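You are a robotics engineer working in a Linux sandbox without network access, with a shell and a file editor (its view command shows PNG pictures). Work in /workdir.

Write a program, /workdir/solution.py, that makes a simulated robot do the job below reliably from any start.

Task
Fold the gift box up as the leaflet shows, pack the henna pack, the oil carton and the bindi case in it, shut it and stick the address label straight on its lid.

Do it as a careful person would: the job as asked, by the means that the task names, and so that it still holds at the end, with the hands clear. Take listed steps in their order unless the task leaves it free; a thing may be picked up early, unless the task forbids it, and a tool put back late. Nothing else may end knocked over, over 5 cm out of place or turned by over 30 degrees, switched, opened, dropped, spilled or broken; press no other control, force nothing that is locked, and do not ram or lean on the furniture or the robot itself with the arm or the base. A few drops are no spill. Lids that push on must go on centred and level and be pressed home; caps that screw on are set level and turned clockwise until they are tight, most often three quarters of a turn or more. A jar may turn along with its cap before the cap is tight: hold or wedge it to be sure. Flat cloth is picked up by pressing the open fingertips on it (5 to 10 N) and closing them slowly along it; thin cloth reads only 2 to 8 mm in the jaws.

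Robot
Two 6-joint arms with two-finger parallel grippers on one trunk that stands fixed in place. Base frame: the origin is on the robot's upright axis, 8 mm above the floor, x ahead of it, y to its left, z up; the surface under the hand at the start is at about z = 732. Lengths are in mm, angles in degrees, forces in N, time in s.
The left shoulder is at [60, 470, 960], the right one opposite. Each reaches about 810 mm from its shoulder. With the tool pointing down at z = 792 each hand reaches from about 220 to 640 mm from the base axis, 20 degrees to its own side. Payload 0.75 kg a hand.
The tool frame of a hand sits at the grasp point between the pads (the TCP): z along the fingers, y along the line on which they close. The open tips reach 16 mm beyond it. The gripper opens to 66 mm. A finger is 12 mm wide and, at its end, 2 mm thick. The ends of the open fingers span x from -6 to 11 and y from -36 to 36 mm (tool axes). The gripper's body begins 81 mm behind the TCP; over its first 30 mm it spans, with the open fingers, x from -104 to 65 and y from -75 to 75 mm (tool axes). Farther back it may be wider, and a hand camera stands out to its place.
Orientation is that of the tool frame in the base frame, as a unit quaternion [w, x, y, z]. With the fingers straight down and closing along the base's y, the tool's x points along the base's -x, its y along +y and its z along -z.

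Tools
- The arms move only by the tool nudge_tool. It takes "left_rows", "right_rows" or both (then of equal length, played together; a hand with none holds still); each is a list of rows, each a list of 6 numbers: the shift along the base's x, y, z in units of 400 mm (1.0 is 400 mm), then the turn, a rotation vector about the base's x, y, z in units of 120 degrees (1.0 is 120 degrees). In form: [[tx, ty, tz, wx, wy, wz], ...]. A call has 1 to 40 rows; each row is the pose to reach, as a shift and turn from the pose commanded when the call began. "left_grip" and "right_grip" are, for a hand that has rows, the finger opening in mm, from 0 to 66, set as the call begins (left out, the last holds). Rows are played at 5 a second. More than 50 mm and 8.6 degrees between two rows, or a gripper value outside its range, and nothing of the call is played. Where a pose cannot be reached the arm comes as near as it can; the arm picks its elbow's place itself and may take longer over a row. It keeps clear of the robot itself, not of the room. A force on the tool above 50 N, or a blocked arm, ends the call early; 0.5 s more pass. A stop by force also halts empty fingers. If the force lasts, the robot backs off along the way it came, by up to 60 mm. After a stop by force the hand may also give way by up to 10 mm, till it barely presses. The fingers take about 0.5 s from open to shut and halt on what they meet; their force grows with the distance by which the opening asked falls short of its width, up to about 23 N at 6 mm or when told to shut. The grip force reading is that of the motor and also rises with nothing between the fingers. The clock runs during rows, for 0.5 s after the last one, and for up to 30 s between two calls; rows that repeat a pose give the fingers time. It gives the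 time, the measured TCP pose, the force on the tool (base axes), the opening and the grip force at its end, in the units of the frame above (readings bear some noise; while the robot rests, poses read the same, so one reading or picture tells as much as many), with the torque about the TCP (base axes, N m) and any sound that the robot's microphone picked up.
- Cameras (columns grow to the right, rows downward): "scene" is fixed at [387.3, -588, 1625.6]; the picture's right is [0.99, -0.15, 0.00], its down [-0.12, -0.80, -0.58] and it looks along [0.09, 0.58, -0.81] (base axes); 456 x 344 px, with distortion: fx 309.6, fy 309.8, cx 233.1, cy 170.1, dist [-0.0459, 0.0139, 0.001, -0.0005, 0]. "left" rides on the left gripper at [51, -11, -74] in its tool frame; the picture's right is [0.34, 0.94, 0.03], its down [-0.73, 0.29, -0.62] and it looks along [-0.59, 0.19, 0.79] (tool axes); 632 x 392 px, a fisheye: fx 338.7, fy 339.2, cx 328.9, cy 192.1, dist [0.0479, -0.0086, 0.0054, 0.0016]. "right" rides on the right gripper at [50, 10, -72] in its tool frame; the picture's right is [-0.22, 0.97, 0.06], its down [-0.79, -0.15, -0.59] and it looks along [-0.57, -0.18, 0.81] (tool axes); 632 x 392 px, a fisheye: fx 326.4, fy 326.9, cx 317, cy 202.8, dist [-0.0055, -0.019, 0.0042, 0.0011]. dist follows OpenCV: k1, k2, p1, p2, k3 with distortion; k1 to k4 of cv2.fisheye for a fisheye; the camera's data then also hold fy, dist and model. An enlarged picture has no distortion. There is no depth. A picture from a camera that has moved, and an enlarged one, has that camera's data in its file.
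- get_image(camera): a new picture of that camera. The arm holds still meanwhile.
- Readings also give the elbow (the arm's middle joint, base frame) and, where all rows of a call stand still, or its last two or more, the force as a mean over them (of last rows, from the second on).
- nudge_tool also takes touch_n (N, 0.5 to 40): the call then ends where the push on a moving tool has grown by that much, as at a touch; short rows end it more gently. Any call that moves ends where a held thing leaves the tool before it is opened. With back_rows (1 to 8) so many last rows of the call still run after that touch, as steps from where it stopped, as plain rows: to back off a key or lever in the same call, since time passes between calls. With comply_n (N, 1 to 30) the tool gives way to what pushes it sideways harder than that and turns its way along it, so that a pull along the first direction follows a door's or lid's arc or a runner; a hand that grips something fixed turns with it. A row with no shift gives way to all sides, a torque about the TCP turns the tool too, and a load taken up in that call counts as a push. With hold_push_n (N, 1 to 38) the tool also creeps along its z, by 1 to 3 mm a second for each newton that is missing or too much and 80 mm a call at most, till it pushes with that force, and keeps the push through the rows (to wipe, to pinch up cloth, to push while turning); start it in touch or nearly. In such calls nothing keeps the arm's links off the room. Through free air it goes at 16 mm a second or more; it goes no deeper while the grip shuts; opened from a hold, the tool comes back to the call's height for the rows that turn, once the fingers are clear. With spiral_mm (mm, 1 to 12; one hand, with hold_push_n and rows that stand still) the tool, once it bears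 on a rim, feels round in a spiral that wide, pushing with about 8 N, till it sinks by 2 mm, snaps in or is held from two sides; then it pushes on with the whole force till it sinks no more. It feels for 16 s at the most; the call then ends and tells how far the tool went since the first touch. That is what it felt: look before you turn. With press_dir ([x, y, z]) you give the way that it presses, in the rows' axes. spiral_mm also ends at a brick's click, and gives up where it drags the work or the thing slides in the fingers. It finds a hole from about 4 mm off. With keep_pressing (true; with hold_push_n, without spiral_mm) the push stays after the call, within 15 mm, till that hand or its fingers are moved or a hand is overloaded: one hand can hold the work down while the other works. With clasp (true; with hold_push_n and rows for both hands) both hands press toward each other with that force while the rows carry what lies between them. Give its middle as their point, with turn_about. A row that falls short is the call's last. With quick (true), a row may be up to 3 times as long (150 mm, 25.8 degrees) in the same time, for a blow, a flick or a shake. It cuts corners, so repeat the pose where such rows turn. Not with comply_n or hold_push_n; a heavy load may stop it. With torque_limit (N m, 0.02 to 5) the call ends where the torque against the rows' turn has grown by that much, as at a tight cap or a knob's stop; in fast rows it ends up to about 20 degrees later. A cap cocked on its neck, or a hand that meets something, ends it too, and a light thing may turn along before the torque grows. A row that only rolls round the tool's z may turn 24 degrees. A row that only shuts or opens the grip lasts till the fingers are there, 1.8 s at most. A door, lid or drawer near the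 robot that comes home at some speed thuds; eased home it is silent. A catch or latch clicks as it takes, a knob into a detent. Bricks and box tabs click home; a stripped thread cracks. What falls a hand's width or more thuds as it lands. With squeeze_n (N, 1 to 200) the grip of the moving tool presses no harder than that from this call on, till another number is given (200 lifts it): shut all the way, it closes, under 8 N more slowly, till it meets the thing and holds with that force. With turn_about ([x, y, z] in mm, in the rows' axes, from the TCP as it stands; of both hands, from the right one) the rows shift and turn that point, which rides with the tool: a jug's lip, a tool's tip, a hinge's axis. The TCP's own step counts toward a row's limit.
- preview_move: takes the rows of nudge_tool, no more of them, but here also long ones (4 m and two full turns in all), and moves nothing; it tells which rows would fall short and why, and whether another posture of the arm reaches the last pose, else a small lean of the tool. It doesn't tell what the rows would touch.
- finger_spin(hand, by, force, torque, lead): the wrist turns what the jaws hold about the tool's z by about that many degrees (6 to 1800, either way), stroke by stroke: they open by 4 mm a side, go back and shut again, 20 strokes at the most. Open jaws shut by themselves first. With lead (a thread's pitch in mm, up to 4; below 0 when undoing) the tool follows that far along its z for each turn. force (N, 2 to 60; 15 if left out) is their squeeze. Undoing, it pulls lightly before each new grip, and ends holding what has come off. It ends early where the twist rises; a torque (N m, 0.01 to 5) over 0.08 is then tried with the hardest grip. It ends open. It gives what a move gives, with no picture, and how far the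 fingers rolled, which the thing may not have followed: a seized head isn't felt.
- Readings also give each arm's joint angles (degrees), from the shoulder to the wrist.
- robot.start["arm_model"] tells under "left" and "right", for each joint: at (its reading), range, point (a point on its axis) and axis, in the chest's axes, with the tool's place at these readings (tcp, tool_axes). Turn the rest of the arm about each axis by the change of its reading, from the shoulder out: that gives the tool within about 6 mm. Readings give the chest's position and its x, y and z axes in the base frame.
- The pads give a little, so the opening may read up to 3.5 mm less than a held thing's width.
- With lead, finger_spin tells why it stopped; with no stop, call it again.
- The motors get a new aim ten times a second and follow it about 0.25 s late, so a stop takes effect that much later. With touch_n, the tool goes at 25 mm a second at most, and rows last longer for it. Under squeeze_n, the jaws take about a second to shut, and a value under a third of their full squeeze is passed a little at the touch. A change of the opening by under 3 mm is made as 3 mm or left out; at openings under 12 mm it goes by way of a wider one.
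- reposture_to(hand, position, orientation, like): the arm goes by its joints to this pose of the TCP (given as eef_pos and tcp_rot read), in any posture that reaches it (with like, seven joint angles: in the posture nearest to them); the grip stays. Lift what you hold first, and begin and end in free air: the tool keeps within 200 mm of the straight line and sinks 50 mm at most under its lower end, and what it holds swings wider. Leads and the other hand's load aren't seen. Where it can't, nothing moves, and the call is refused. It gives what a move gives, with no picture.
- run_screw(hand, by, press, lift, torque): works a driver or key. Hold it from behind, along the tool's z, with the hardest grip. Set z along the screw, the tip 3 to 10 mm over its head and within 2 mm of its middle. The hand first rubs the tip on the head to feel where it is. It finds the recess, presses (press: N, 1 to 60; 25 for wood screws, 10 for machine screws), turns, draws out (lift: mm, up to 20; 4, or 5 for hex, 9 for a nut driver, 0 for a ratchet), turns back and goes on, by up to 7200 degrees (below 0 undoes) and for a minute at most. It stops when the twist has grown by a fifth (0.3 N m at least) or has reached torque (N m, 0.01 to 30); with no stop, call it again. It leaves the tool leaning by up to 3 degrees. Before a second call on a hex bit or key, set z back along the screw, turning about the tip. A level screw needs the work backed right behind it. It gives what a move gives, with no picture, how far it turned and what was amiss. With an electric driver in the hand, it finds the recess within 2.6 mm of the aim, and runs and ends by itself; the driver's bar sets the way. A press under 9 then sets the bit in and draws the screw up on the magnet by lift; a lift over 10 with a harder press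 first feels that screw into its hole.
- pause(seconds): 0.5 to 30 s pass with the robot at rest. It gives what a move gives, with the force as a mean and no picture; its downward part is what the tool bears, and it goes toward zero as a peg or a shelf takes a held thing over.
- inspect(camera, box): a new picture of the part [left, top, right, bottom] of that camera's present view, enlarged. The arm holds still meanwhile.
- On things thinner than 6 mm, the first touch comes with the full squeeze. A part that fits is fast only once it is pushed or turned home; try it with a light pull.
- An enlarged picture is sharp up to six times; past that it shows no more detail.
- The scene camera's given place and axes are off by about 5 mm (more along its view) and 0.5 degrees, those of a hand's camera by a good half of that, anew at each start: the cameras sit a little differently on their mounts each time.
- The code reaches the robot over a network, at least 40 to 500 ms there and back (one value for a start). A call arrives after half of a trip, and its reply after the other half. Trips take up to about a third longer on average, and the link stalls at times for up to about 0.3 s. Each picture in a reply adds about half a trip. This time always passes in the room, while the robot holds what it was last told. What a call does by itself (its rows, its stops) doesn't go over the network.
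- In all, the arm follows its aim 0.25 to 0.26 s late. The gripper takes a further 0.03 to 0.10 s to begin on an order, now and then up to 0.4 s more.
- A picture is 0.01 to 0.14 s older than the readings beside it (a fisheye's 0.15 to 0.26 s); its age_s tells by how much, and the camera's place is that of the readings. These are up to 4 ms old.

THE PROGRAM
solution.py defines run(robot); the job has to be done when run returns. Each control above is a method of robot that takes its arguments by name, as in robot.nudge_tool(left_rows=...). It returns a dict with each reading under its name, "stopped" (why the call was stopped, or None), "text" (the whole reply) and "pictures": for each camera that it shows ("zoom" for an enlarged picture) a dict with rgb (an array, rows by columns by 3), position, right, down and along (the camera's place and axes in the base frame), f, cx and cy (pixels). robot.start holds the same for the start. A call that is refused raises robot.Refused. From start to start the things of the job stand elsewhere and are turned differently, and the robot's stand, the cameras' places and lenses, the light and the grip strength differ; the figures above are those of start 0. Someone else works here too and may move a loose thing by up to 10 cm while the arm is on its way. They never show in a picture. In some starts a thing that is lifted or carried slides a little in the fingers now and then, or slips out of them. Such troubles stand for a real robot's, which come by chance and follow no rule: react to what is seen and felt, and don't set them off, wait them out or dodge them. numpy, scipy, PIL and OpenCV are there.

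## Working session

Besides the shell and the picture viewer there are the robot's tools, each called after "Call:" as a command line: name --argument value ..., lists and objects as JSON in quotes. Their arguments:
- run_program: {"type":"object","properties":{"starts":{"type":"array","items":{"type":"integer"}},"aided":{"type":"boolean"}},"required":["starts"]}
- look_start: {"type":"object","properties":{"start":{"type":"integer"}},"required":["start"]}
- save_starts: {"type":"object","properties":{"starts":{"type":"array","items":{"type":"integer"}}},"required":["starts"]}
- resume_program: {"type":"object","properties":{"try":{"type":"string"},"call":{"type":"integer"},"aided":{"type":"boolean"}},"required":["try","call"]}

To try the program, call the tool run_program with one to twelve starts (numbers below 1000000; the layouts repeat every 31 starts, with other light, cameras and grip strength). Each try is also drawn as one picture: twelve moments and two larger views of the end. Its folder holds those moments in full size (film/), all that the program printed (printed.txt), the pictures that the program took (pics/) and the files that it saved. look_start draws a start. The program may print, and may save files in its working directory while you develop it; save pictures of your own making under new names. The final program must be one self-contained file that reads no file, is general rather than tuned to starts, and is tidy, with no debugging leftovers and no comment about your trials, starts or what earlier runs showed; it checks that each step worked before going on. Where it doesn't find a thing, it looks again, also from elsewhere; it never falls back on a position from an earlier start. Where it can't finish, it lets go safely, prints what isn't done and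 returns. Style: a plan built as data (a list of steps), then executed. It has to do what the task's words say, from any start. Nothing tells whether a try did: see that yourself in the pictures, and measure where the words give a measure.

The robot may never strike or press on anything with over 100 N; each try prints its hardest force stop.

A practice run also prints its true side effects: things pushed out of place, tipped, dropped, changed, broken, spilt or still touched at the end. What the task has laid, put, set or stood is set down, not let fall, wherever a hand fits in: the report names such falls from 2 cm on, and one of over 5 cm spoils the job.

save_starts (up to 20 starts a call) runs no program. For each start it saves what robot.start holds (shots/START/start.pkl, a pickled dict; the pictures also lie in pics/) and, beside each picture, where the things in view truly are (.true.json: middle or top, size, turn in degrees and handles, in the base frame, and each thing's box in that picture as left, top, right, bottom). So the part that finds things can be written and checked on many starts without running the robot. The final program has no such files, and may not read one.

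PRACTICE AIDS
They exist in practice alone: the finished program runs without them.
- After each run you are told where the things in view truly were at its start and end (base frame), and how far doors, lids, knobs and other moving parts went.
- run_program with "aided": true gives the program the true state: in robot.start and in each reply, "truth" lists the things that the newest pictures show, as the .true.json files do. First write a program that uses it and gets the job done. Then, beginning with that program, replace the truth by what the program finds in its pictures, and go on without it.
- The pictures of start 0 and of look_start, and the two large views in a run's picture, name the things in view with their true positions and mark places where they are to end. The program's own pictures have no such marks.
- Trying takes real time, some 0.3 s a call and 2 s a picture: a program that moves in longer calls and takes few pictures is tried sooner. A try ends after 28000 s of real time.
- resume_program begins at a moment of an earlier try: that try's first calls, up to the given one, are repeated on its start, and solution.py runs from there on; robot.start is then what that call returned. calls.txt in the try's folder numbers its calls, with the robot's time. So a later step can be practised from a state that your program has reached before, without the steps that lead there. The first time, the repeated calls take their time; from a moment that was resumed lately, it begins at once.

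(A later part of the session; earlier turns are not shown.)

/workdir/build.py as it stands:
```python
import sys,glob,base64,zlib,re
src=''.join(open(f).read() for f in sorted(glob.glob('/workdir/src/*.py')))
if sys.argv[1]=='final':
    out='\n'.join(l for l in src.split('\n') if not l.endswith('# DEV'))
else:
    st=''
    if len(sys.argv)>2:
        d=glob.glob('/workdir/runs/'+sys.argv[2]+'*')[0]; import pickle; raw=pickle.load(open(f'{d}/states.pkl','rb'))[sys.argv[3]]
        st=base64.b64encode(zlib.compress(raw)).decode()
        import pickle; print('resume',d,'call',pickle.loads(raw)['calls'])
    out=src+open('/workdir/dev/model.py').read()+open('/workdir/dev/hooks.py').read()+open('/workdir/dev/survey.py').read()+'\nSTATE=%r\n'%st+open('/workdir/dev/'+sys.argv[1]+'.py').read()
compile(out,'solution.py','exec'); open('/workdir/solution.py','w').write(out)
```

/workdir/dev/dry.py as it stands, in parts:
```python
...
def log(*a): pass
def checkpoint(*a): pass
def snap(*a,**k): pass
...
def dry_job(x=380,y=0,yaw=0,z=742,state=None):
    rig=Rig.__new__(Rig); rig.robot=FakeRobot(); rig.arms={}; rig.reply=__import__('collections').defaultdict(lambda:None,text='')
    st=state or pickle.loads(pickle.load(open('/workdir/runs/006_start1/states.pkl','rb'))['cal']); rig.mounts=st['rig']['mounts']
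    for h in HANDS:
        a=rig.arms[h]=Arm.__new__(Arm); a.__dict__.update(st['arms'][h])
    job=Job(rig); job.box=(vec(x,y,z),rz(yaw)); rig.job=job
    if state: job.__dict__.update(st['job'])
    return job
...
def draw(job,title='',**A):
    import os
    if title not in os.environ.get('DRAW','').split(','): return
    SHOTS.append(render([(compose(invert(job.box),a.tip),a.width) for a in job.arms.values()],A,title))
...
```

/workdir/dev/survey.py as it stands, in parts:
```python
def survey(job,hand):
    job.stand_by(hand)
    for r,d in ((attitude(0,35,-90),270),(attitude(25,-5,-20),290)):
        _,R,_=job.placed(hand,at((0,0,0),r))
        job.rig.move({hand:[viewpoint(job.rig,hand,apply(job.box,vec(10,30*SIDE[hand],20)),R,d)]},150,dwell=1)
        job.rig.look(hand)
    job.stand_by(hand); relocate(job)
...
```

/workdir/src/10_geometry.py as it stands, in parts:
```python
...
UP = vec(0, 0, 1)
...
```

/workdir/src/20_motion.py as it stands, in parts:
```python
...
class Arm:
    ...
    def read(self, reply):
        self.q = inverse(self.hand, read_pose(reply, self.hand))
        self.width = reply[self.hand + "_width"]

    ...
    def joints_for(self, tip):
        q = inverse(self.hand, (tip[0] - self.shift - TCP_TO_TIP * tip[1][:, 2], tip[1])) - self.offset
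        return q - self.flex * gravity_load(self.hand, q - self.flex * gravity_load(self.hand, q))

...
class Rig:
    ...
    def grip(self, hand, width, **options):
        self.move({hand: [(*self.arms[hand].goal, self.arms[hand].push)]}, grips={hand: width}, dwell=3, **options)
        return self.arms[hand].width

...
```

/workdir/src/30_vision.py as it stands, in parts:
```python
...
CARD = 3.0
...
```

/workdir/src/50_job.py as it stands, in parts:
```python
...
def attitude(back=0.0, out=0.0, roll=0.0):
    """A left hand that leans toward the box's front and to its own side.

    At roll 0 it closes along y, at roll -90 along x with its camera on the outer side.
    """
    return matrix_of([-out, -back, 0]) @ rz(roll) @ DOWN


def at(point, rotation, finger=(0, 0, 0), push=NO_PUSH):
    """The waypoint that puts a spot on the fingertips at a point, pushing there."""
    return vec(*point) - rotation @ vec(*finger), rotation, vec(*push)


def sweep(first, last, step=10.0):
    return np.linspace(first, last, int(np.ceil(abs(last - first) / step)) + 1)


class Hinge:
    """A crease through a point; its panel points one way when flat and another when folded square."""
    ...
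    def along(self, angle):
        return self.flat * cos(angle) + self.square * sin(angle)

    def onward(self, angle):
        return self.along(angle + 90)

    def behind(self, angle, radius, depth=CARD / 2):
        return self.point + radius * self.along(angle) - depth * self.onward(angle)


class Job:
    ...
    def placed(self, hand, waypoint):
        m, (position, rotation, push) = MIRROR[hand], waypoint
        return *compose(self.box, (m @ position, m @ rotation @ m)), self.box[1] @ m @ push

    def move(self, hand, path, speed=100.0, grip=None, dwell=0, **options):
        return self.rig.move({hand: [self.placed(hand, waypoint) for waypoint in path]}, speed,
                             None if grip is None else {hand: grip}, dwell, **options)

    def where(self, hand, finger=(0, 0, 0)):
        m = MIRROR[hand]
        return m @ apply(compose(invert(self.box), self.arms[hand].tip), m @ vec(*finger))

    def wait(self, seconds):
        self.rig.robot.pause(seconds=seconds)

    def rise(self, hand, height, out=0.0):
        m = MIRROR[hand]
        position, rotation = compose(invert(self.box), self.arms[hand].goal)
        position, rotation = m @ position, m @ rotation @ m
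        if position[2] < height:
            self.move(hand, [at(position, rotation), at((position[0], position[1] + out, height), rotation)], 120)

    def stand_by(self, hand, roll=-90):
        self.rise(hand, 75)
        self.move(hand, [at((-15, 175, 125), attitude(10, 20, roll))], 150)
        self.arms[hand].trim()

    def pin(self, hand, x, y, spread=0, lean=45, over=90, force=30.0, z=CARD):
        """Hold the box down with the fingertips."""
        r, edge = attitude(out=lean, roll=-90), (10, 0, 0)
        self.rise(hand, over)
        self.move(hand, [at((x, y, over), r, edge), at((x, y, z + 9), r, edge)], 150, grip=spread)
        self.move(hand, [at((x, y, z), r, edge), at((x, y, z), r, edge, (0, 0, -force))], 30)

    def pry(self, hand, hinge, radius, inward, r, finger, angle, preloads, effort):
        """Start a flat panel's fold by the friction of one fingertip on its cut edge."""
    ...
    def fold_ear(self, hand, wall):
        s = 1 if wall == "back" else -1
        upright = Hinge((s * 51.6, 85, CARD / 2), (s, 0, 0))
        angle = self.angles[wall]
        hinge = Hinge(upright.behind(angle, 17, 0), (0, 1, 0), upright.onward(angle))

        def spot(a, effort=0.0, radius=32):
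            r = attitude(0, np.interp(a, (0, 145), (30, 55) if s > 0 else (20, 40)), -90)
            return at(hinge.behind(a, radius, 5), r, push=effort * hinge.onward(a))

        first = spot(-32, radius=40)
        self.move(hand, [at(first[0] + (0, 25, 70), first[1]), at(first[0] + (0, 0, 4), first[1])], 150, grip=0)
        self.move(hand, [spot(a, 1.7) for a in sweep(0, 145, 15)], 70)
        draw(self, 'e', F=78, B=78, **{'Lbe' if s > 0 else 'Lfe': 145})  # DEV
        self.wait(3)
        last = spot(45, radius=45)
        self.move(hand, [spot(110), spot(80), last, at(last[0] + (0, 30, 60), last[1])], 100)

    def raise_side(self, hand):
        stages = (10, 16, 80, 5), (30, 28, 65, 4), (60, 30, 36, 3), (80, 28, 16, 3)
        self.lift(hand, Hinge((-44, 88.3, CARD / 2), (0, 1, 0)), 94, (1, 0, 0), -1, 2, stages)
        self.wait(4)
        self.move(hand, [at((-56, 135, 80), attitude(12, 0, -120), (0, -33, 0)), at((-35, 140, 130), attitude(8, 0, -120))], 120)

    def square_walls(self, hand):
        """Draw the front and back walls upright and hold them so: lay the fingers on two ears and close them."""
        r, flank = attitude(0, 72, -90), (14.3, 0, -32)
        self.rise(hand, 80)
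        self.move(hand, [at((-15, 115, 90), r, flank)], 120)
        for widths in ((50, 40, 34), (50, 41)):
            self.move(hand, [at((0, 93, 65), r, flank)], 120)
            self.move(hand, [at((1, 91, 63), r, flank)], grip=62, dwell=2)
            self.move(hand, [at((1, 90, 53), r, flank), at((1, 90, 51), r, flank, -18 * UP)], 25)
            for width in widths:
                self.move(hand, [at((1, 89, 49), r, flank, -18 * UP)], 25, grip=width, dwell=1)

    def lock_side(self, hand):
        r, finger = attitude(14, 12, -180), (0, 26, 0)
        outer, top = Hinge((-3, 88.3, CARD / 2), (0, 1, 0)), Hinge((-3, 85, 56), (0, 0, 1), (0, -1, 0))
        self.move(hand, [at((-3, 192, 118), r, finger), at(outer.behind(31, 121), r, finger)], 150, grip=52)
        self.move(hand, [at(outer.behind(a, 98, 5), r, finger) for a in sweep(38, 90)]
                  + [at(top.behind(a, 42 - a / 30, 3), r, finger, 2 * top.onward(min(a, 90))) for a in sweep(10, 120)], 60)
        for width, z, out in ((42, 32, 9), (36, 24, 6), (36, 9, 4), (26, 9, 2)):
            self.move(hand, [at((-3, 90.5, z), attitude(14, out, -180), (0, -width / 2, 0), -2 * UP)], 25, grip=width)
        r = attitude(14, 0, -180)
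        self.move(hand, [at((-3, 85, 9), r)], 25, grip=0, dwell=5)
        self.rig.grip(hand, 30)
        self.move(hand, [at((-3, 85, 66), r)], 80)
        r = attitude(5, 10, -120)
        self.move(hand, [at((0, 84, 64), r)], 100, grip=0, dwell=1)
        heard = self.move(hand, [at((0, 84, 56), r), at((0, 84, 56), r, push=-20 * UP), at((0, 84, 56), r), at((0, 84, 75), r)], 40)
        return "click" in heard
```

```bash
cd /workdir && COLS=2 W=632 ./L 040 80 150
```

```text
runs/040_start1
10:28
#143 L [-14 33 80] e[0.8 -1.2 0.4] F[1 1 -4] w30 | box[386,33,745] y-5 t0 F=74 B=72 lid=3 Lfe=71 Lbe=79 Rfe=84 Rbe=85 Ro=78 Rt=1 Ri=1 Rw=-10 
#144 L [-15 80 94] e[-0.5 0.8 -1.6] F[1 -0 1] w30 |  
#145 L [-0 58 69] e[-0.4 -0.2 -0.6] F[-3 2 3] w30 |  
#146 L [1 56 67] e[0.5 0.6 0 ] F[-3 2 2] w62 |  
#147 L [1 55 55] e[1.8 0.2 6.4] F[1 2 26] w62 | B=70 Lfe=72 Lbe=81 
#148 L [1 54 53] e[2.6 0.7 7.2] F[-5 7 28] w49 | F=83 B=76 lid=2 Lbe=82 
#149 L [1 54 53] e[2.5 0.1 5.8] F[-8 5 27] w39 | F=87 B=82 
#150 L [1 54 53] e[2.2 0 4.7] F[-5 4 24] w33 | F=90 B=85 Lbe=83 
#151 L [-0 58 69] e[-0.6 -1.4 0.3] F[3 -3 -4] w34 | F=82 B=81 Lfe=68 Lbe=79 
#152 L [1 56 67] e[0.3 0.4 0.4] F[-4 1 2] w62 |  
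#153 L [1 55 55] e[-0.1 -0.3 4.3] F[1 2 24] w61 | B=82 Lbe=81 
#154 L [1 54 53] e[2 0.7 5.1] F[-7 7 28] w50 | F=91 B=86 Lbe=80 
#155 L [1 54 53] e[1.8 0.4 4.3] F[-5 3 27] w41 | F=92 B=90 Lfe=70 
== checkpoint squared call 155 t 386 cpu 0 box[386, 33, 745] y-5 t0 F=92 B=90 lid=2 Lfe=70 Lbe=80 Rfe=84? Rbe=85? Ro=78? Rt=1? Ri=1? Rw=-10
#156 R [-2 -218 57] e[0.1 0 -0.2] F[1 1 2] w52 |  
#157 R [-2 -76 34] e[-1 -2 -3] F[0 1 3] w52 | F=93 Rfe=86 Rbe=75 Ro=11 
#158 R [-3 -70 35] e[-0.9 -1.9 -2.7] F[-3 -5 2] w42 | Ro=12 
#159 R [-3 -73 26] e[0.5 -2 -3.4] F[-3 -5 1] w36 | Rbe=76 
#160 R [-3 -73 10] e[0.9 -2.1 -2.6] F[-2 -6 1] w36 |  
#161 R [-3 -78 9] e[-0.4 -1.4 -2.9] F[-3 -6 2] w26 | Rfe=87 
#162 R [-3 -85 9] e[-0.2 1.4 -0.6] F[1 0 -5] w2 | F=92 Lfe=71 Lbe=81 Rfe=89 Ro=13 
#163 R [-3 -85 9] e[0.8 1.1 0.7] F[0 2 -3] w30 | F=93 Rfe=88 
#164 R [-3 -85 66] e[-0.6 0.8 -0.4] F[1 -0 -2] w30 |  
#165 R [-0 -84 64] e[-1.3 1.7 0.3] F[4 6 -2] w0 | Ro=15 
#166 R [-0 -84 75] e[-0.8 -0.2 -1.9] F[-1 -1 -3] w0 | Rbe=77 Ro=16 
False
#167 R [-0 -84 75] e[-0.8 -0.2 -1.8] F[-0 -0 -3] w0 | Lbe=82 
#168 R [-15 -175 125] e[0.9 1.6 0.8] F[2 4 -1] w0 | lid=1 
#169 L [1 54 75] e[1.2 -0.6 0.4] F[3 -0 -4] w40 | F=82 B=81 Lbe=79 
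#170 L [-15 175 125] e[0.8 -1.2 1 ] F[-1 1 -3] w40 | Rfe=84 Ro=22 
#171 L [-5 161 123] e[0.7 -0.8 -0.6] F[-3 1 0] w40 |  
#173 L [-118 19 156] e[0.7 0.3 -1.2] F[-1 5 -1] w40 |  
#175 L [-15 175 125] e[-0.1 0.9 -1.9] F[-4 2 0] w40 |  
  relocate [385.9   32.8  744.69] -5.0
== checkpoint side call 175 t 431 cpu 0 box[386, 33, 745] y-5 t0 F=82? B=81? lid=1? Lfe=71 Lbe=79 Rfe=84 Rbe=77? Ro=22 Rt=1 Ri=1 Rw=-10
#176 R [-8 -72 67] e[-0.4 -0.4 -0.5] F[-3 -2 3] w54 |  
#177 R [-8 -72 58] e[8.1 -6.5 -3.4] F[6 2 29] w53 | box[386,32,750] t3 F=91 Rfe=79 Ro=9 
#178 L [-15 180 13] e[-0.6 0.4 0.3] F[1 -1 2] w66 | Lo=-2 Ro=8 
#179 L [-15 180 5] e[-1 0.5 0.8] F[1 1 13] w65 | box[385,32,750] Lo=-5 Lt=-1 Rfe=78 
#180 L [-11 180 5] e[5.3 0.2 2.5] F[-3 -0 -2] w66 | box[387,31,749] y-6 Lo=-3 Rbe=79 
  set [5.3  0.23 2.12]
#181 L [-6 180 5] e[4.2 0.7 0.8] F[-4 1 -2] w66 | box[388,30,749] y-7 Lo=-4 Rfe=79 Rbe=81 
  set [4.3  0.84 0.45]
#182 L [-1 180 5] e[3.8 0.5 0.6] F[-4 -0 -3] w66 | box[390,29,749] y-8 Lo=-3 Rbe=83 Ro=9 
  set [3.84 0.61 0.26]
#183 L [4 180 5] e[4.1 0.5 1.5] F[-4 -1 -2] w66 | box[391,29,749] y-9 Rbe=85 Ro=10 
  set [4.13 0.65 1.17]
#184 L [8 161 64] e[7.8 11 -0.4] F[-4 6 -6] w66 | box[395,27,758] y-11 t9 Lfe=74 Lo=18 Lt=-4 Li=-10 Rfe=87 Rbe=92 Ro=18 Rw=-13 
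  miss [ 7.85 11.09 -0.51]
#185 L [3 177 14] e[-0.7 -1.2 0.1] F[1 -1 2] w66 | box[395,27,757] t8 Lo=-10 Lt=-3 Li=-2 Rfe=82 Rbe=90 Rw=-10 
#186 L [11 177 14] e[7.8 0.4 4 ] F[-5 2 1] w66 | box[394,27,757] Lo=-6 
#187 L [5 90 84] e[5.9 4.8 3.2] F[-6 8 4] w66 | box[396,26,752] y-12 t5 Lfe=87 Lbe=82 Lo=60 Lt=38 Rfe=77 Rbe=77 Ro=15 
#189 L [-35 140 130] e[0.2 -1.4 0.9] F[-2 -0 -2] w66 | box[395,26,752] y-11 F=92 B=80 Lfe=88 Lo=62 Lt=28 Li=1 Rfe=75 Ro=6 Rw=-9 
== checkpoint raised2 call 189 t 467 cpu 1 box[395, 26, 752] y-11 t5 F=92 B=80 lid=1? Lfe=88? Lbe=82? Lo=62? Lt=28 Li=1 Rfe=75 Rbe=77 Ro=6 Rt=1 Ri=1 R
#190 L [-2 218 57] e[-1.2 0.3 -1.1] F[-1 -2 2] w52 |  
#191 L [-2 76 34] e[0.2 -0.5 -0.8] F[1 -2 5] w52 | box[396,24,750] y-13 t3 Lfe=90 Lbe=90 Lo=90 Lt=65 Li=73 Rfe=74 Ro=5 
#192 L [-3 70 35] e[-0.7 0.2 -2.3] F[-4 4 3] w42 | box[396,25,749] y-12 Lt=63 Li=76 
#193 L [-3 73 26] e[-0.1 -1.4 -0.2] F[-2 3 4] w36 | box[396,24,749] Lfe=89 Lbe=89 Lo=88 Lt=66 Li=83 
#194 L [-3 73 10] e[2.9 0.1 2.5] F[-1 4 6] w36 | box[395,25,745] t0 F=91 Lt=67 Li=87 Rfe=69 
#195 L [-3 78 9] e[2.8 -3.3 2.4] F[1 -1 1] w25 | box[394,25,745] F=90 Lo=89 Lt=66 Li=96 Rfe=68 Ro=8 ['stopped in row 2 (left hand): the held thing lef
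#196 L [-3 78 9] e[2.7 -2.9 2.1] F[4 -3 5] w25 R [-8 -72 58] e[5.6 -6.7 -3.8] F[5 1 32] w54 | box[394,26,745] y-11 Ro=7 
#197 L [-3 85 9] e[0 -2.5 2 ] F[1 -3 0] w9 | box[393,27,745] y-10 Lfe=90 Lbe=90 Lo=90 Lt=68 Li=112 Ro=10 
#198 L [-3 85 9] e[0.3 -1.8 1.8] F[-0 -1 -1] w30 | box[392,27,745] Lfe=89 Lbe=89 Lo=89 Lt=62 Li=106 Rfe=67 Ro=6 
#199 L [-3 85 66] e[-0.8 -1.1 -0.1] F[-1 1 -2] w30 | box[392,28,746] t1 Lbe=86 Lo=77 Lt=46 Li=72 Rfe=66 Ro=2 
#200 L [-0 84 64] e[-0.3 0.2 0.3] F[6 -4 -2] w0 | box[391,28,746] Lo=76 Li=69 Ro=1 
#201 L [-0 84 75] e[1.7 1.9 -0.4] F[-1 1 -4] w0 | box[391,28,745] t0 Lo=75 Lt=55 Li=60 Rfe=65 Ro=2 
False
#202 R [-8 -72 75] e[1 -0.2 0.4] F[2 3 -4] w54 | Lfe=85 Lbe=79 Lo=51 Lt=41 Rfe=69 Ro=12 
#203 R [-15 -175 125] e[0.6 1.1 0.6] F[0 -1 -3] w54 | F=82 lid=2 
#204 L [-0 84 75] e[1.7 1.9 -0.2] F[-1 0 -3] w0 |  
#205 L [-15 175 125] e[1.2 -0.3 0.7] F[5 -3 -2] w0 |  
#206 L [-5 161 123] e[-1.4 0.2 -2 ] F[-4 1 1] w0 |  
#208 L [-118 19 156] e[-1.2 0.6 -1.5] F[-2 5 0] w0 |  
#210 L [-15 175 125] e[-1.3 0.8 -2.6] F[-4 2 1] w0 |  
  relocate [391.19  27.69 744.69] -9.8
== checkpoint sides call 210 t 515 cpu 1 box[391, 28, 745] y-10 t0 F=82? B=80? lid=2? Lfe=85 Lbe=79? Lo=51 Lt=41 Li=60 Rfe=69 Rbe=77? Ro=12 Rt=1 Ri=1 
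```

```bash
cd /workdir
python3 - <<'E'
s=open('src/50_job.py').read()
s=s.replace('''        self.move(hand, [spot(a, 1.7) for a in sweep(0, 145, 15)], 70)
        draw(self, 'e', F=78, B=78, **{'Lbe' if s > 0 else 'Lfe': 145})  # DEV
        self.wait(3)''','''        self.move(hand, [spot(a, 1.7) for a in sweep(0, 145, 15)] + [spot(150, 4)], 70)
        draw(self, 'e', F=self.angles['front'], B=self.angles['back'], **{'Lbe' if s > 0 else 'Lfe': 145})  # DEV
        self.wait(11)''')
open('src/50_job.py','w').write(s)
E
cat > dev/e3.py <<'E'
def experiment(job):
    job.pin('right',-12,78,50,58,force=30,z=51)
    job.fold_ear('left','back'); job.fold_ear('left','front'); survey(job,'left'); checkpoint('ears3')
    job.raise_side('left'); checkpoint('raised2')
    log(job.lock_side('left')); job.stand_by('right'); survey(job,'left'); checkpoint('sides')
E
DRAW=e python3 dev/dry.py e3 036 side 2>&1 | grep -v 'wide -241' | tail -12; python3 build.py e3 036 side
```

```text
  _m/fold_ear L card -2 rail left wing 12
  _m/fold_ear L wide -248 cam 4; card -2 rail left wing 0
  _m/fold_ear L card -4 rail left wing 8
  _m/fold_ear L card -3 rail left wing 1
  _m/lock_side L wide -266 fin-1 13
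  _m/lock_side L wide -258 fin-1 0
  _m/lock_side L card -6 rail flap 11
  _m/lock_side L card -6 rail flap 9
  _m/rise/stand_by L card -6 rail flap 1
resume /workdir/runs/036_start1 call 185
```

View /workdir/pics/m.png

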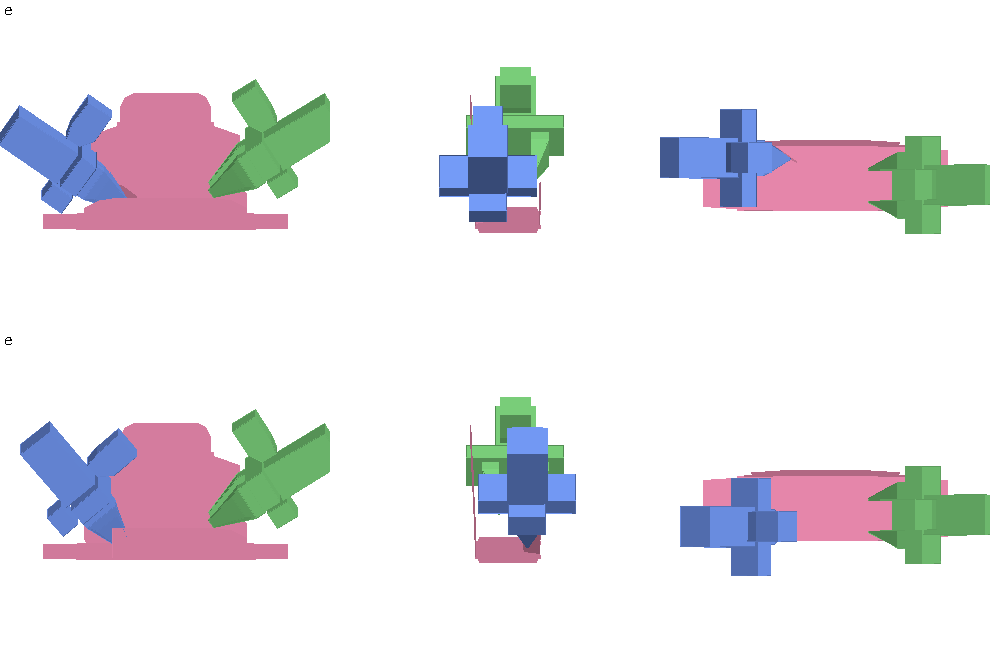

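```bash
cd /workdir && sed -i 's/r = attitude(5, 10, -120)/r = attitude(20, 8, -150)/' src/50_job.py && python3 dev/dry.py e3 036 side 2>&1 | grep lock_side; python3 build.py e3 036 side
```

```text
  _m/lock_side L wide -266 fin-1 13
  _m/lock_side L wide -258 fin-1 0
resume /workdir/runs/036_start1 call 185
```

Call:
resume_program --try "036_start1" --call 185 --aided true

```text
start 1: the program ran to its end; ended at 575 s after 48 calls; force stops 0; side effects: none; picture: runs/041_start1/film.png
truly, at the start (base frame, mm): gift box middle [384.0, 35.0, 745.0], turned -93.0 degrees; henna pack middle [612.0, 349.0, 759.0], turned 135.0 degrees; gift box inside top [388.0, 34.0, 746.0], turned -93.0 degrees; oil carton middle [575.0, 295.0, 761.0], turned 101.0 degrees; bindi case middle [511.0, 272.0, 759.0], turned 57.0 degrees; address label middle [411.0, -401.0, 818.0], turned -70.0 degrees; gift box left inner wall middle [394.0, 208.0, 745.0], turned to -0.0 degrees (shut 90.0, open 0.0); gift box left wall top middle [392.0, 179.0, 745.0], turned to -0.0 degrees (shut 90.0, open 0.0); gift box left outer wall middle [390.0, 149.0, 745.0], turned to -0.0 degrees (shut 90.0, open 0.0); gift box left front ear middle [313.0, 146.0, 745.0], turned to -0.0 degrees (shut 90.0, open 0.0); gift box right front ear middle [301.0, -68.0, 745.0], turned to -0.0 degrees (shut 90.0, open 0.0); gift box left back ear middle [466.0, 137.0, 745.0], turned to 0.0 degrees (shut 90.0, open 0.0); gift box right outer wall middle [377.0, -80.0, 745.0], turned to -0.0 degrees (shut 90.0, open 0.0); gift box right wall top middle [376.0, -110.0, 745.0], turned to -0.0 degrees (shut 90.0, open 0.0); gift box front wall middle [306.0, 39.0, 745.0], turned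 to 0.0 degrees (shut 90.0, open 0.0); gift box right inner wall middle [374.0, -139.0, 745.0], turned to -0.0 degrees (shut 90.0, open 0.0)
truly, at the end (base frame, mm): gift box middle [394.0, 31.0, 745.0], turned -97.0 degrees; henna pack middle [612.0, 349.0, 759.0], turned 135.0 degrees; gift box inside top [398.0, 31.0, 746.0], turned -97.0 degrees; oil carton middle [575.0, 295.0, 761.0], turned 101.0 degrees; bindi case middle [511.0, 272.0, 759.0], turned 57.0 degrees; address label middle [411.0, -401.0, 818.0], turned -70.0 degrees; gift box right lid wing middle [438.0, -71.0, 848.0], turned to -9.9 degrees (shut 90.0, open 0.0); gift box right wall top middle [383.0, -53.0, 797.0], turned to 95.0 degrees (shut 90.0, open 0.0); gift box left lid wing middle [460.0, 120.0, 848.0], turned to -1.2 degrees (shut 90.0, open 0.0); gift box left inner wall middle [416.0, 204.0, 745.0], turned to 0.9 degrees (shut 90.0, open 0.0); gift box right outer wall middle [383.0, -57.0, 771.0], turned to 89.5 degrees (shut 90.0, open 0.0); gift box left front ear middle [375.0, 120.0, 770.0], turned to 88.8 degrees (shut 90.0, open 0.0); gift box left wall top middle [413.0, 175.0, 745.0], turned to 0.5 degrees (shut 90.0, open 0.0); gift box right inner wall middle [384.0, -50.0, 771.0], turned to 84.2 degrees (shut 90.0, open 0.0); gift box left outer wall middle [409.0, 145.0, 745.0], turned to 0.0 degrees (shut 90.0, open 0.0); gift box left back ear middle [435.0, 113.0, 770.0], turned to 86.5 degrees (shut 90.0, open 0.0)
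truly, parts that move: gift box left inner wall turns from 90 (shut) to 0 (open) degrees: -0 at the start, -0 to 0.9 on the way, 0.9 at the end; gift box left wall top turns from 90 (shut) to 0 (open) degrees: -0 at the start, -0 to 0.5 on the way, 0.5 at the end; gift box left outer wall turns from 90 (shut) to 0 (open) degrees: -0 at the start, -1.9 to 0.9 on the way, 0 at the end; gift box left front ear turns from 90 (shut) to 0 (open) degrees: -0 at the start, -0 to 165.8 on the way, 88.8 at the end; gift box right front ear turns from 90 (shut) to 0 (open) degrees: -0 at the start, -0 to 89.4 on the way, 89.4 at the end; gift box left back ear turns from 90 (shut) to 0 (open) degrees: 0 at the start, 0 to 144.9 on the way, 86.5 at the end; gift box right outer wall turns from 90 (shut) to 0 (open) degrees: -0 at the start, -0 to 90 on the way, 89.5 at the end; gift box right wall top turns from 90 (shut) to 0 (open) degrees: -0 at the start, -0 to 95.8 on the way, 95 at the end
END box[394, 31, 745] y-7 t0 F=88? B=88? lid=1? Lfe=89 Lbe=86? Lw=-1 Rfe=89? Rbe=89 Ro=90 Rt=95 Ri=84 Rw=-10
```

```bash
cd /workdir && COLS=2 W=632 ./L 041 80 170 | grep -v '|  $'
```

```text
runs/041_start1
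10:34
#186 R [-12 -73 68] e[-2.1 0.3 -0.7] F[-3 -3 3] w50 | box[388,36,745] y-3 t0 F=90 B=88 lid=1 Lfe=73 Lbe=76 Rfe=89 Rbe=89 Ro=90 Rt=82 Ri=97 Rw=-10 
#187 R [-12 -73 59] e[-0.6 0.9 2 ] F[3 4 30] w50 | Rt=95 Ri=84 
#188 L [78 116 21] e[-1 0.3 -0.8] F[-4 2 3] w0 | Rt=96 
#189 L [32 60 19] e[1.5 0.4 -0.2] F[-6 2 2] w0 | Lbe=145 
#191 L [24 150 80] e[-0.7 0.1 -0.3] F[5 -2 -2] w0 | Lbe=86 Lw=-1 
#193 L [-31 60 19] e[2.1 3.3 -0.1] F[4 2 4] w0 | F=88 Lfe=164 
#195 L [-23 150 79] e[0.7 -0.6 0.5] F[4 -3 -3] w0 | Lfe=99 
  relocate [387.9   35.77 744.69] -3.1
== checkpoint ears3 call 201 t 498 cpu 0 box[388, 36, 745] y-3 t0 F=88 B=88 lid=1 Lfe=99? Lbe=86? Lw=-1 Rfe=89? Rbe=89 Ro=90 Rt=96 Ri=84 Rw=-10
#203 L [-15 180 5] e[-0.6 0.2 0.6] F[0 1 12] w65 | Ro=89 
#204 L [-11 180 5] e[2.3 0.3 1.3] F[-5 0 -2] w66 | box[389,36,745] Ro=90 
  set [2.29 0.43 1.15]
#205 L [-9 180 5] e[2 1.2 1.3] F[-7 0 -2] w66 | y-4 Ro=89 
  set [2.04 1.23 1.2 ]
#206 L [-6 180 5] e[2.2 1.5 0.8] F[-5 1 -2] w66 | box[390,35,745] t1 
  set [2.25 1.66 0.63]
#207 L [-3 180 5] e[3.9 1.8 2 ] F[-4 1 -2] w66 | box[392,35,746] y-5 
  set [3.92 1.97 1.78]
#208 L [1 161 63] e[8.8 1.2 6 ] F[0 1 -3] w66 | box[395,32,746] y-8 Lo=-2 Ri=83 
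  miss [8.97 0.96 5.08]
== checkpoint raised2 call 213 t 529 cpu 0 box[395, 32, 746] y-8 t1 F=88 B=88 lid=1 Lfe=99 Lbe=86? Lo=-2? Lw=-1 Rfe=89? Rbe=89 Ro=89 Rt=96 Ri=83 Rw=-10
#218 L [-3 73 10] e[-1.2 1.8 -1.2] F[-1 3 4] w36 | box[395,32,745] 
#220 L [-3 85 9] e[1.8 1.2 -0.3] F[1 1 -3] w2 | Lfe=85 Ro=90 Ri=84 
#221 L [-3 85 9] e[0.6 0.1 -0.3] F[2 -0 -4] w30 | t0 Ro=89 
#224 L [-0 84 75] e[1.1 2.2 0.7] F[-0 0 -3] w0 | box[395,31,745] Lfe=89 
False
#225 R [-12 -72 75] e[-0.2 -0 -0.2] F[3 4 -4] w50 | box[394,31,745] y-7 Ro=90 Rt=95 
  relocate [394.2   31.11 744.69] -7.2
== checkpoint sides call 233 t 575 cpu 1 box[394, 31, 745] y-7 t0 F=88? B=88? lid=1? Lfe=89 Lbe=86? Lw=-1 Rfe=89? Rbe=89 Ro=90 Rt=95 Ri=84 Rw=-10
```

```bash
cd /workdir
python3 - <<'E'
s=open('src/50_job.py').read()
b=s.index('    def lock_side')
s=s[:b]+'''    def hold_wall(self, hand):
        """Take a finished side wall between the fingers and press the box down."""
        r = attitude(14, 0, -180)
        self.rise(hand, 70)
        self.move(hand, [at((-3, 85, 72), r), at((-3, 85, 12), r)], 120, grip=36)
        self.rig.grip(hand, 0)
        self.move(hand, [at((-3, 85, 5), r), at((-3, 85, 5), r, push=-25 * UP)], 30)

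    def pry_side(self, hand):
        hinge, r, finger = Hinge((-22, 88.3, CARD / 2), (0, 1, 0)), attitude(0, 7, -180), (2, -33, 0)
        self.pry(hand, hinge, 109.2, (0, -1, 0), r, finger, 72, (7, 3), 1.2)

'''+s[b:]
open('src/50_job.py','w').write(s)
E
cat > dev/e3.py <<'E'
def experiment(job):
    job.hold_wall('right')
    job.pry_side('left'); snap('pry',cams=['left','scene']); checkpoint('raised2')
E
python3 dev/dry.py e3 041 ears3 2>&1 | grep -v 'wide -241' | tail -12; python3 build.py e3 041 ears3; python3 - <<'E'
exec(open('/workdir/dev/dry.py').read().split("if len(sys.argv)>1 and")[0])
for y in (-60,0,60):
  j=dry_job(380,y,0)
  for roll in (-180,0):
    print(y,roll,[j.arms['left'].joints_for(j.placed('left',at(p,attitude(b,o,roll)))[:2]).round(0) for p,b,o in (((-22,165,3),0,7),((-3,218,60),14,12),((-3,85,9),14,0))])
E
```

```text
  _m/hold_wall R card -6 rail flap 11
resume /workdir/runs/041_start1 call 201
-60 -180 [array([  48.,   38.,   95.,    8.,   43., -139.]), array([  45.,   21.,  114.,   -3.,   28., -134.]), array([  59.,   48.,   74.,  -14.,   53., -114.])]
-60 0 [array([48., 38., 95.,  8., 43., 41.]), array([ 45.,  21., 114.,  -3.,  28.,  46.]), array([ 59.,  48.,  74., -14.,  53.,  66.])]
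0 -180 [array([  43.,   32.,  107.,    9.,   38., -146.]), array([  38.,   16.,  123.,    3.,   24., -146.]), array([  55.,   40.,   90.,  -16.,   44., -115.])]
0 0 [array([ 43.,  32., 107.,   9.,  38.,  34.]), array([ 38.,  16., 123.,   3.,  24.,  34.]), array([ 55.,  40.,  90., -16.,  44.,  65.])]
60 -180 [array([  36.,   27.,  116.,   11.,   34., -155.]), array([  29.,   12.,  130.,   11.,   21., -162.]), array([  51.,   33.,  104.,  -18.,   37., -117.])]
60 0 [array([ 36.,  27., 116.,  11.,  34.,  25.]), array([ 29.,  12., 130.,  11.,  21.,  18.]), array([ 51.,  33., 104., -18.,  37.,  63.])]
```

```bash
cd /workdir && sed -i "s/    job.hold_wall('right')/    job.stand_by('right',-180); job.hold_wall('right')/" dev/e3.py && python3 dev/dry.py e3 041 ears3; python3 build.py e3 041 ears3
```

```text
resume /workdir/runs/041_start1 call 201
```

Call:
resume_program --try "041_start1" --call 201 --aided true

```text
start 1: the program ran to its end; ended at 530 s after 11 calls; force stops 0; side effects: bk box right side is still touched; bk box right inner is still touched; bk box left inner is still touched; picture: runs/042_start1/film.png
truly, at the start (base frame, mm): gift box middle [384.0, 35.0, 745.0], turned -93.0 degrees; henna pack middle [612.0, 349.0, 759.0], turned 135.0 degrees; gift box inside top [388.0, 34.0, 746.0], turned -93.0 degrees; oil carton middle [575.0, 295.0, 761.0], turned 101.0 degrees; bindi case middle [511.0, 272.0, 759.0], turned 57.0 degrees; address label middle [411.0, -401.0, 818.0], turned -70.0 degrees; gift box left inner wall middle [394.0, 208.0, 745.0], turned to -0.0 degrees (shut 90.0, open 0.0); gift box left wall top middle [392.0, 179.0, 745.0], turned to -0.0 degrees (shut 90.0, open 0.0); gift box left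 outer wall middle [390.0, 149.0, 745.0], turned to -0.0 degrees (shut 90.0, open 0.0); gift box left front ear middle [313.0, 146.0, 745.0], turned to -0.0 degrees (shut 90.0, open 0.0); gift box right front ear middle [301.0, -68.0, 745.0], turned to -0.0 degrees (shut 90.0, open 0.0); gift box left back ear middle [466.0, 137.0, 745.0], turned to 0.0 degrees (shut 90.0, open 0.0); gift box right outer wall middle [377.0, -80.0, 745.0], turned to -0.0 degrees (shut 90.0, open 0.0); gift box right wall top middle [376.0, -110.0, 745.0], turned to -0.0 degrees (shut 90.0, open 0.0); gift box front wall middle [306.0, 39.0, 745.0], turned to 0.0 degrees (shut 90.0, open 0.0); gift box right inner wall middle [374.0, -139.0, 745.0], turned to -0.0 degrees (shut 90.0, open 0.0)
truly, at the end (base frame, mm): gift box middle [388.0, 34.0, 745.0], turned -93.0 degrees; henna pack middle [612.0, 349.0, 759.0], turned 135.0 degrees; gift box inside top [392.0, 33.0, 746.0], turned -93.0 degrees; oil carton middle [575.0, 295.0, 761.0], turned 101.0 degrees; bindi case middle [511.0, 272.0, 759.0], turned 57.0 degrees; address label middle [411.0, -401.0, 818.0], turned -70.0 degrees; gift box right outer wall middle [383.0, -55.0, 771.0], turned to 90.0 degrees (shut 90.0, open 0.0); gift box right inner wall middle [384.0, -48.0, 771.0], turned to 86.2 degrees (shut 90.0, open 0.0); gift box right front ear middle [353.0, -50.0, 770.0], turned to 89.5 degrees (shut 90.0, open 0.0); gift box right wall top middle [383.0, -51.0, 797.0], turned to 94.4 degrees (shut 90.0, open 0.0); gift box right back ear middle [413.0, -53.0, 770.0], turned to 89.5 degrees (shut 90.0, open 0.0); gift box left inner wall middle [394.0, 152.0, 824.0], turned to 8.1 degrees (shut 90.0, open 0.0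); gift box left wall top middle [393.0, 147.0, 795.0], turned to 8.9 degrees (shut 90.0, open 0.0); gift box left lid wing middle [446.0, 127.0, 848.0], turned to -1.2 degrees (shut 90.0, open 0.0); gift box front wall middle [335.0, 36.0, 771.0], turned to 88.3 degrees (shut 90.0, open 0.0); gift box left front ear middle [362.0, 116.0, 770.0], turned to 99.2 degrees (shut 90.0, open 0.0)
truly, parts that move: gift box left inner wall turns from 90 (shut) to 0 (open) degrees: -0 at the start, -0.1 to 8.4 on the way, 8.1 at the end; gift box left wall top turns from 90 (shut) to 0 (open) degrees: -0 at the start, -0 to 9.2 on the way, 8.9 at the end; gift box left outer wall turns from 90 (shut) to 0 (open) degrees: -0 at the start, -0 to 62.8 on the way, 62.8 at the end; gift box left front ear turns from 90 (shut) to 0 (open) degrees: -0 at the start, -0 to 165.8 on the way, 99.2 at the end; gift box right front ear turns from 90 (shut) to 0 (open) degrees: -0 at the start, -0 to 89.5 on the way, 89.5 at the end; gift box left back ear turns from 90 (shut) to 0 (open) degrees: 0 at the start, 0 to 144.9 on the way, 86.4 at the end; gift box right outer wall turns from 90 (shut) to 0 (open) degrees: -0 at the start, -0 to 90 on the way, 90 at the end; gift box right wall top turns from 90 (shut) to 0 (open) degrees: -0 at the start, -0 to 95.5 on the way, 94.4 at the end
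END box[388, 34, 745] y-3 t0 F=88 B=88? lid=1? Lfe=99 Lbe=86? Lo=63? Lt=9 Li=8 Lw=-1 Rfe=90 Rbe=90 Ro=90 Rt=94 Ri=86 Rw=-10?
```

```bash
cd /workdir && COLS=2 W=500 ./L 042 80 170 | grep -v '|  $'
```

```text
runs/042_start1
10:38
#202 R [-12 -72 75] e[-0.4 0.8 -0.3] F[3 3 -3] w50 | box[388,36,745] y-3 t0 F=88 B=88 lid=1 Lfe=99 Lbe=86 Lw=-1 Rfe=89 Rbe=89 Ro=90 Rt=95 Ri=84 Rw=-10 
#205 R [-3 -85 12] e[-2 -0.3 -1.5] F[-1 -1 1] w8 | box[387,34,745] Rbe=90 Rt=94 Ri=86 
  set [-2.28 -0.11  0.66]
#210 L [-24 91 110] e[-1.8 0.3 -2.7] F[-5 4 -0] w66 | box[388,34,745] Lo=63 Lt=9 Li=8 
  miss [-1.9   0.35 -2.48]
  snap 2 pry box[388, 34, 745] y-3 t0 F=88 B=88? lid=1? Lfe=99 Lbe=86? Lo=63? Lt=9 Li=8 Lw=-1 Rfe=90 Rbe=90 Ro=90 Rt=94 Ri=86 Rw=-10?
== checkpoint raised2 call 212 t 529 cpu 0 box[388, 34, 745] y-3 t0 F=88 B=88? lid=1? Lfe=99 Lbe=86? Lo=63? Lt=9 Li=8 Lw=-1 Rfe=90 Rbe=90 Ro=90 Rt=94 Ri=86 Rw=-10?
```

```bash
cd /workdir && python3 - <<'E'
s=open('src/50_job.py').read()
a=s.index('    def square_walls')
s=s[:a]+'''    def land_on_ears(self, hand):
        r, flank = attitude(0, 72, -90), (14.3, 0, -32)
        if self.where(hand, flank)[2] < 40 or self.where(hand, flank)[1] > 110:
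            self.rise(hand, 80)
            self.move(hand, [at((-15, 115, 90), r, flank)], 120)
        self.move(hand, [at((0, 93, 65), r, flank)], 120)
        self.move(hand, [at((2, 91, 63), r, flank)], grip=62, dwell=2)
        self.move(hand, [at((2, 90, 53), r, flank), at((2, 90, 51), r, flank, -18 * UP)], 25)

    def draw_ears(self, hand, last):
        """Draw the front and back walls upright by closing the fingers that lie on their ears."""
        r, flank = attitude(0, 72, -90), (14.3, 0, -32)
        for width in sweep(62, last, 11)[1:]:
            self.move(hand, [at((2, 89, 49), r, flank, -18 * UP)], 25, grip=width, dwell=1)

    def hold_wall(self, hand):
        """Take a finished side wall between the fingers and press the box down."""
        r = attitude(14, 0, -180)
        self.rise(hand, 70)
        self.move(hand, [at((-3, 85, 72), r), at((-3, 85, 12), r)], 120, grip=36)
        self.rig.grip(hand, 0)
        self.move(hand, [at((-3, 85, 5), r), at((-3, 85, 5), r, push=-25 * UP)], 30)

    def pry_side(self, hand):
        hinge, r, finger = Hinge((-22, 88.3, CARD / 2), (0, 1, 0)), attitude(5, 7, -180), (2, -33, 0)
        self.pry(hand, hinge, 109.2, (0, -1, 0), r, finger, 60, (7, 3), 1.2)
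        self.move(hand, [at(hinge.behind(a, 109), r, finger, 1.2 * hinge.onward(a) - 2 * hinge.along(a)) for a in sweep(65, 96)], 80)
        self.wait(6)
        self.move(hand, [at(hinge.behind(a, 116), r, finger) for a in sweep(85, 60)] + [at((-22, 170, 125), r, finger)], 120)

    def stand_side(self, hand):
        """Push a raised side strip upright with the back of the inner finger, and open the fingers."""
        r, outer = attitude(14, 12, -180), Hinge((-3, 88.3, CARD / 2), (0, 1, 0))
        self.move(hand, [at((-3, 192, 125), r), at(outer.behind(30, 122), r)], 150, grip=0)
        self.move(hand, [at(outer.behind(a, np.interp(a, (36, 72), (104, 102)), 5), r) for a in sweep(36, 72)], 60)
        self.move(hand, [at(outer.behind(88, 98, 5), r, (0, 26, 0))], 25, grip=52, dwell=1)

    def lock_side(self, hand):
        r, finger = attitude(14, 12, -180), (0, 26, 0)
        top = Hinge((-3, 85, 56), (0, 0, 1), (0, -1, 0))
        self.move(hand, [at(top.behind(a, 42 - a / 30, 3), r, finger, 2 * top.onward(min(a, 90))) for a in sweep(0, 120)], 60)
        for width, z, out in ((42, 32, 9), (36, 24, 6), (36, 9, 4), (26, 9, 2)):
            self.move(hand, [at((-3, 90.5, z), attitude(14, out, -180), (0, -width / 2, 0), -2 * UP)], 25, grip=width)
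        r = attitude(14, 0, -180)
        self.move(hand, [at((-3, 85, 9), r)], 25, grip=0, dwell=5)
        self.rig.grip(hand, 30)
        self.move(hand, [at((-3, 85, 66), r)], 80)
        r = attitude(20, 8, -150)
        self.move(hand, [at((0, 84, 64), r)], 100, grip=0, dwell=1)
        heard = self.move(hand, [at((0, 84, 56), r), at((0, 84, 56), r, push=-12 * UP), at((0, 84, 56), r), at((0, 84, 75), r)], 40)
        return "click" in heard
'''
open('src/50_job.py','w').write(s)
E
cat > dev/e3.py <<'E'
def experiment(job):
    job.stand_by('right',-180); job.hold_wall('right')
    job.pry_side('left'); job.stand_side('left'); log(job.lock_side('left'))
    job.move('right',[at((-3,85,7),attitude(14,0,-180))]); job.rig.grip('right',36); job.stand_by('right'); survey(job,'left'); survey(job,'right');  checkpoint('sides'); snap('done')
E
python3 dev/dry.py e3 041 ears3; python3 build.py e3 041 ears3
```

```text
  _m/pry/pry_side L wide -257 rail 1
  _m/pry/pry_side L wide -255 rail 0
  _m/pry/pry_side L wide -253 rail 0
  _m/lock_side L hands 7 rail/rail 3
resume /workdir/runs/041_start1 call 201
```

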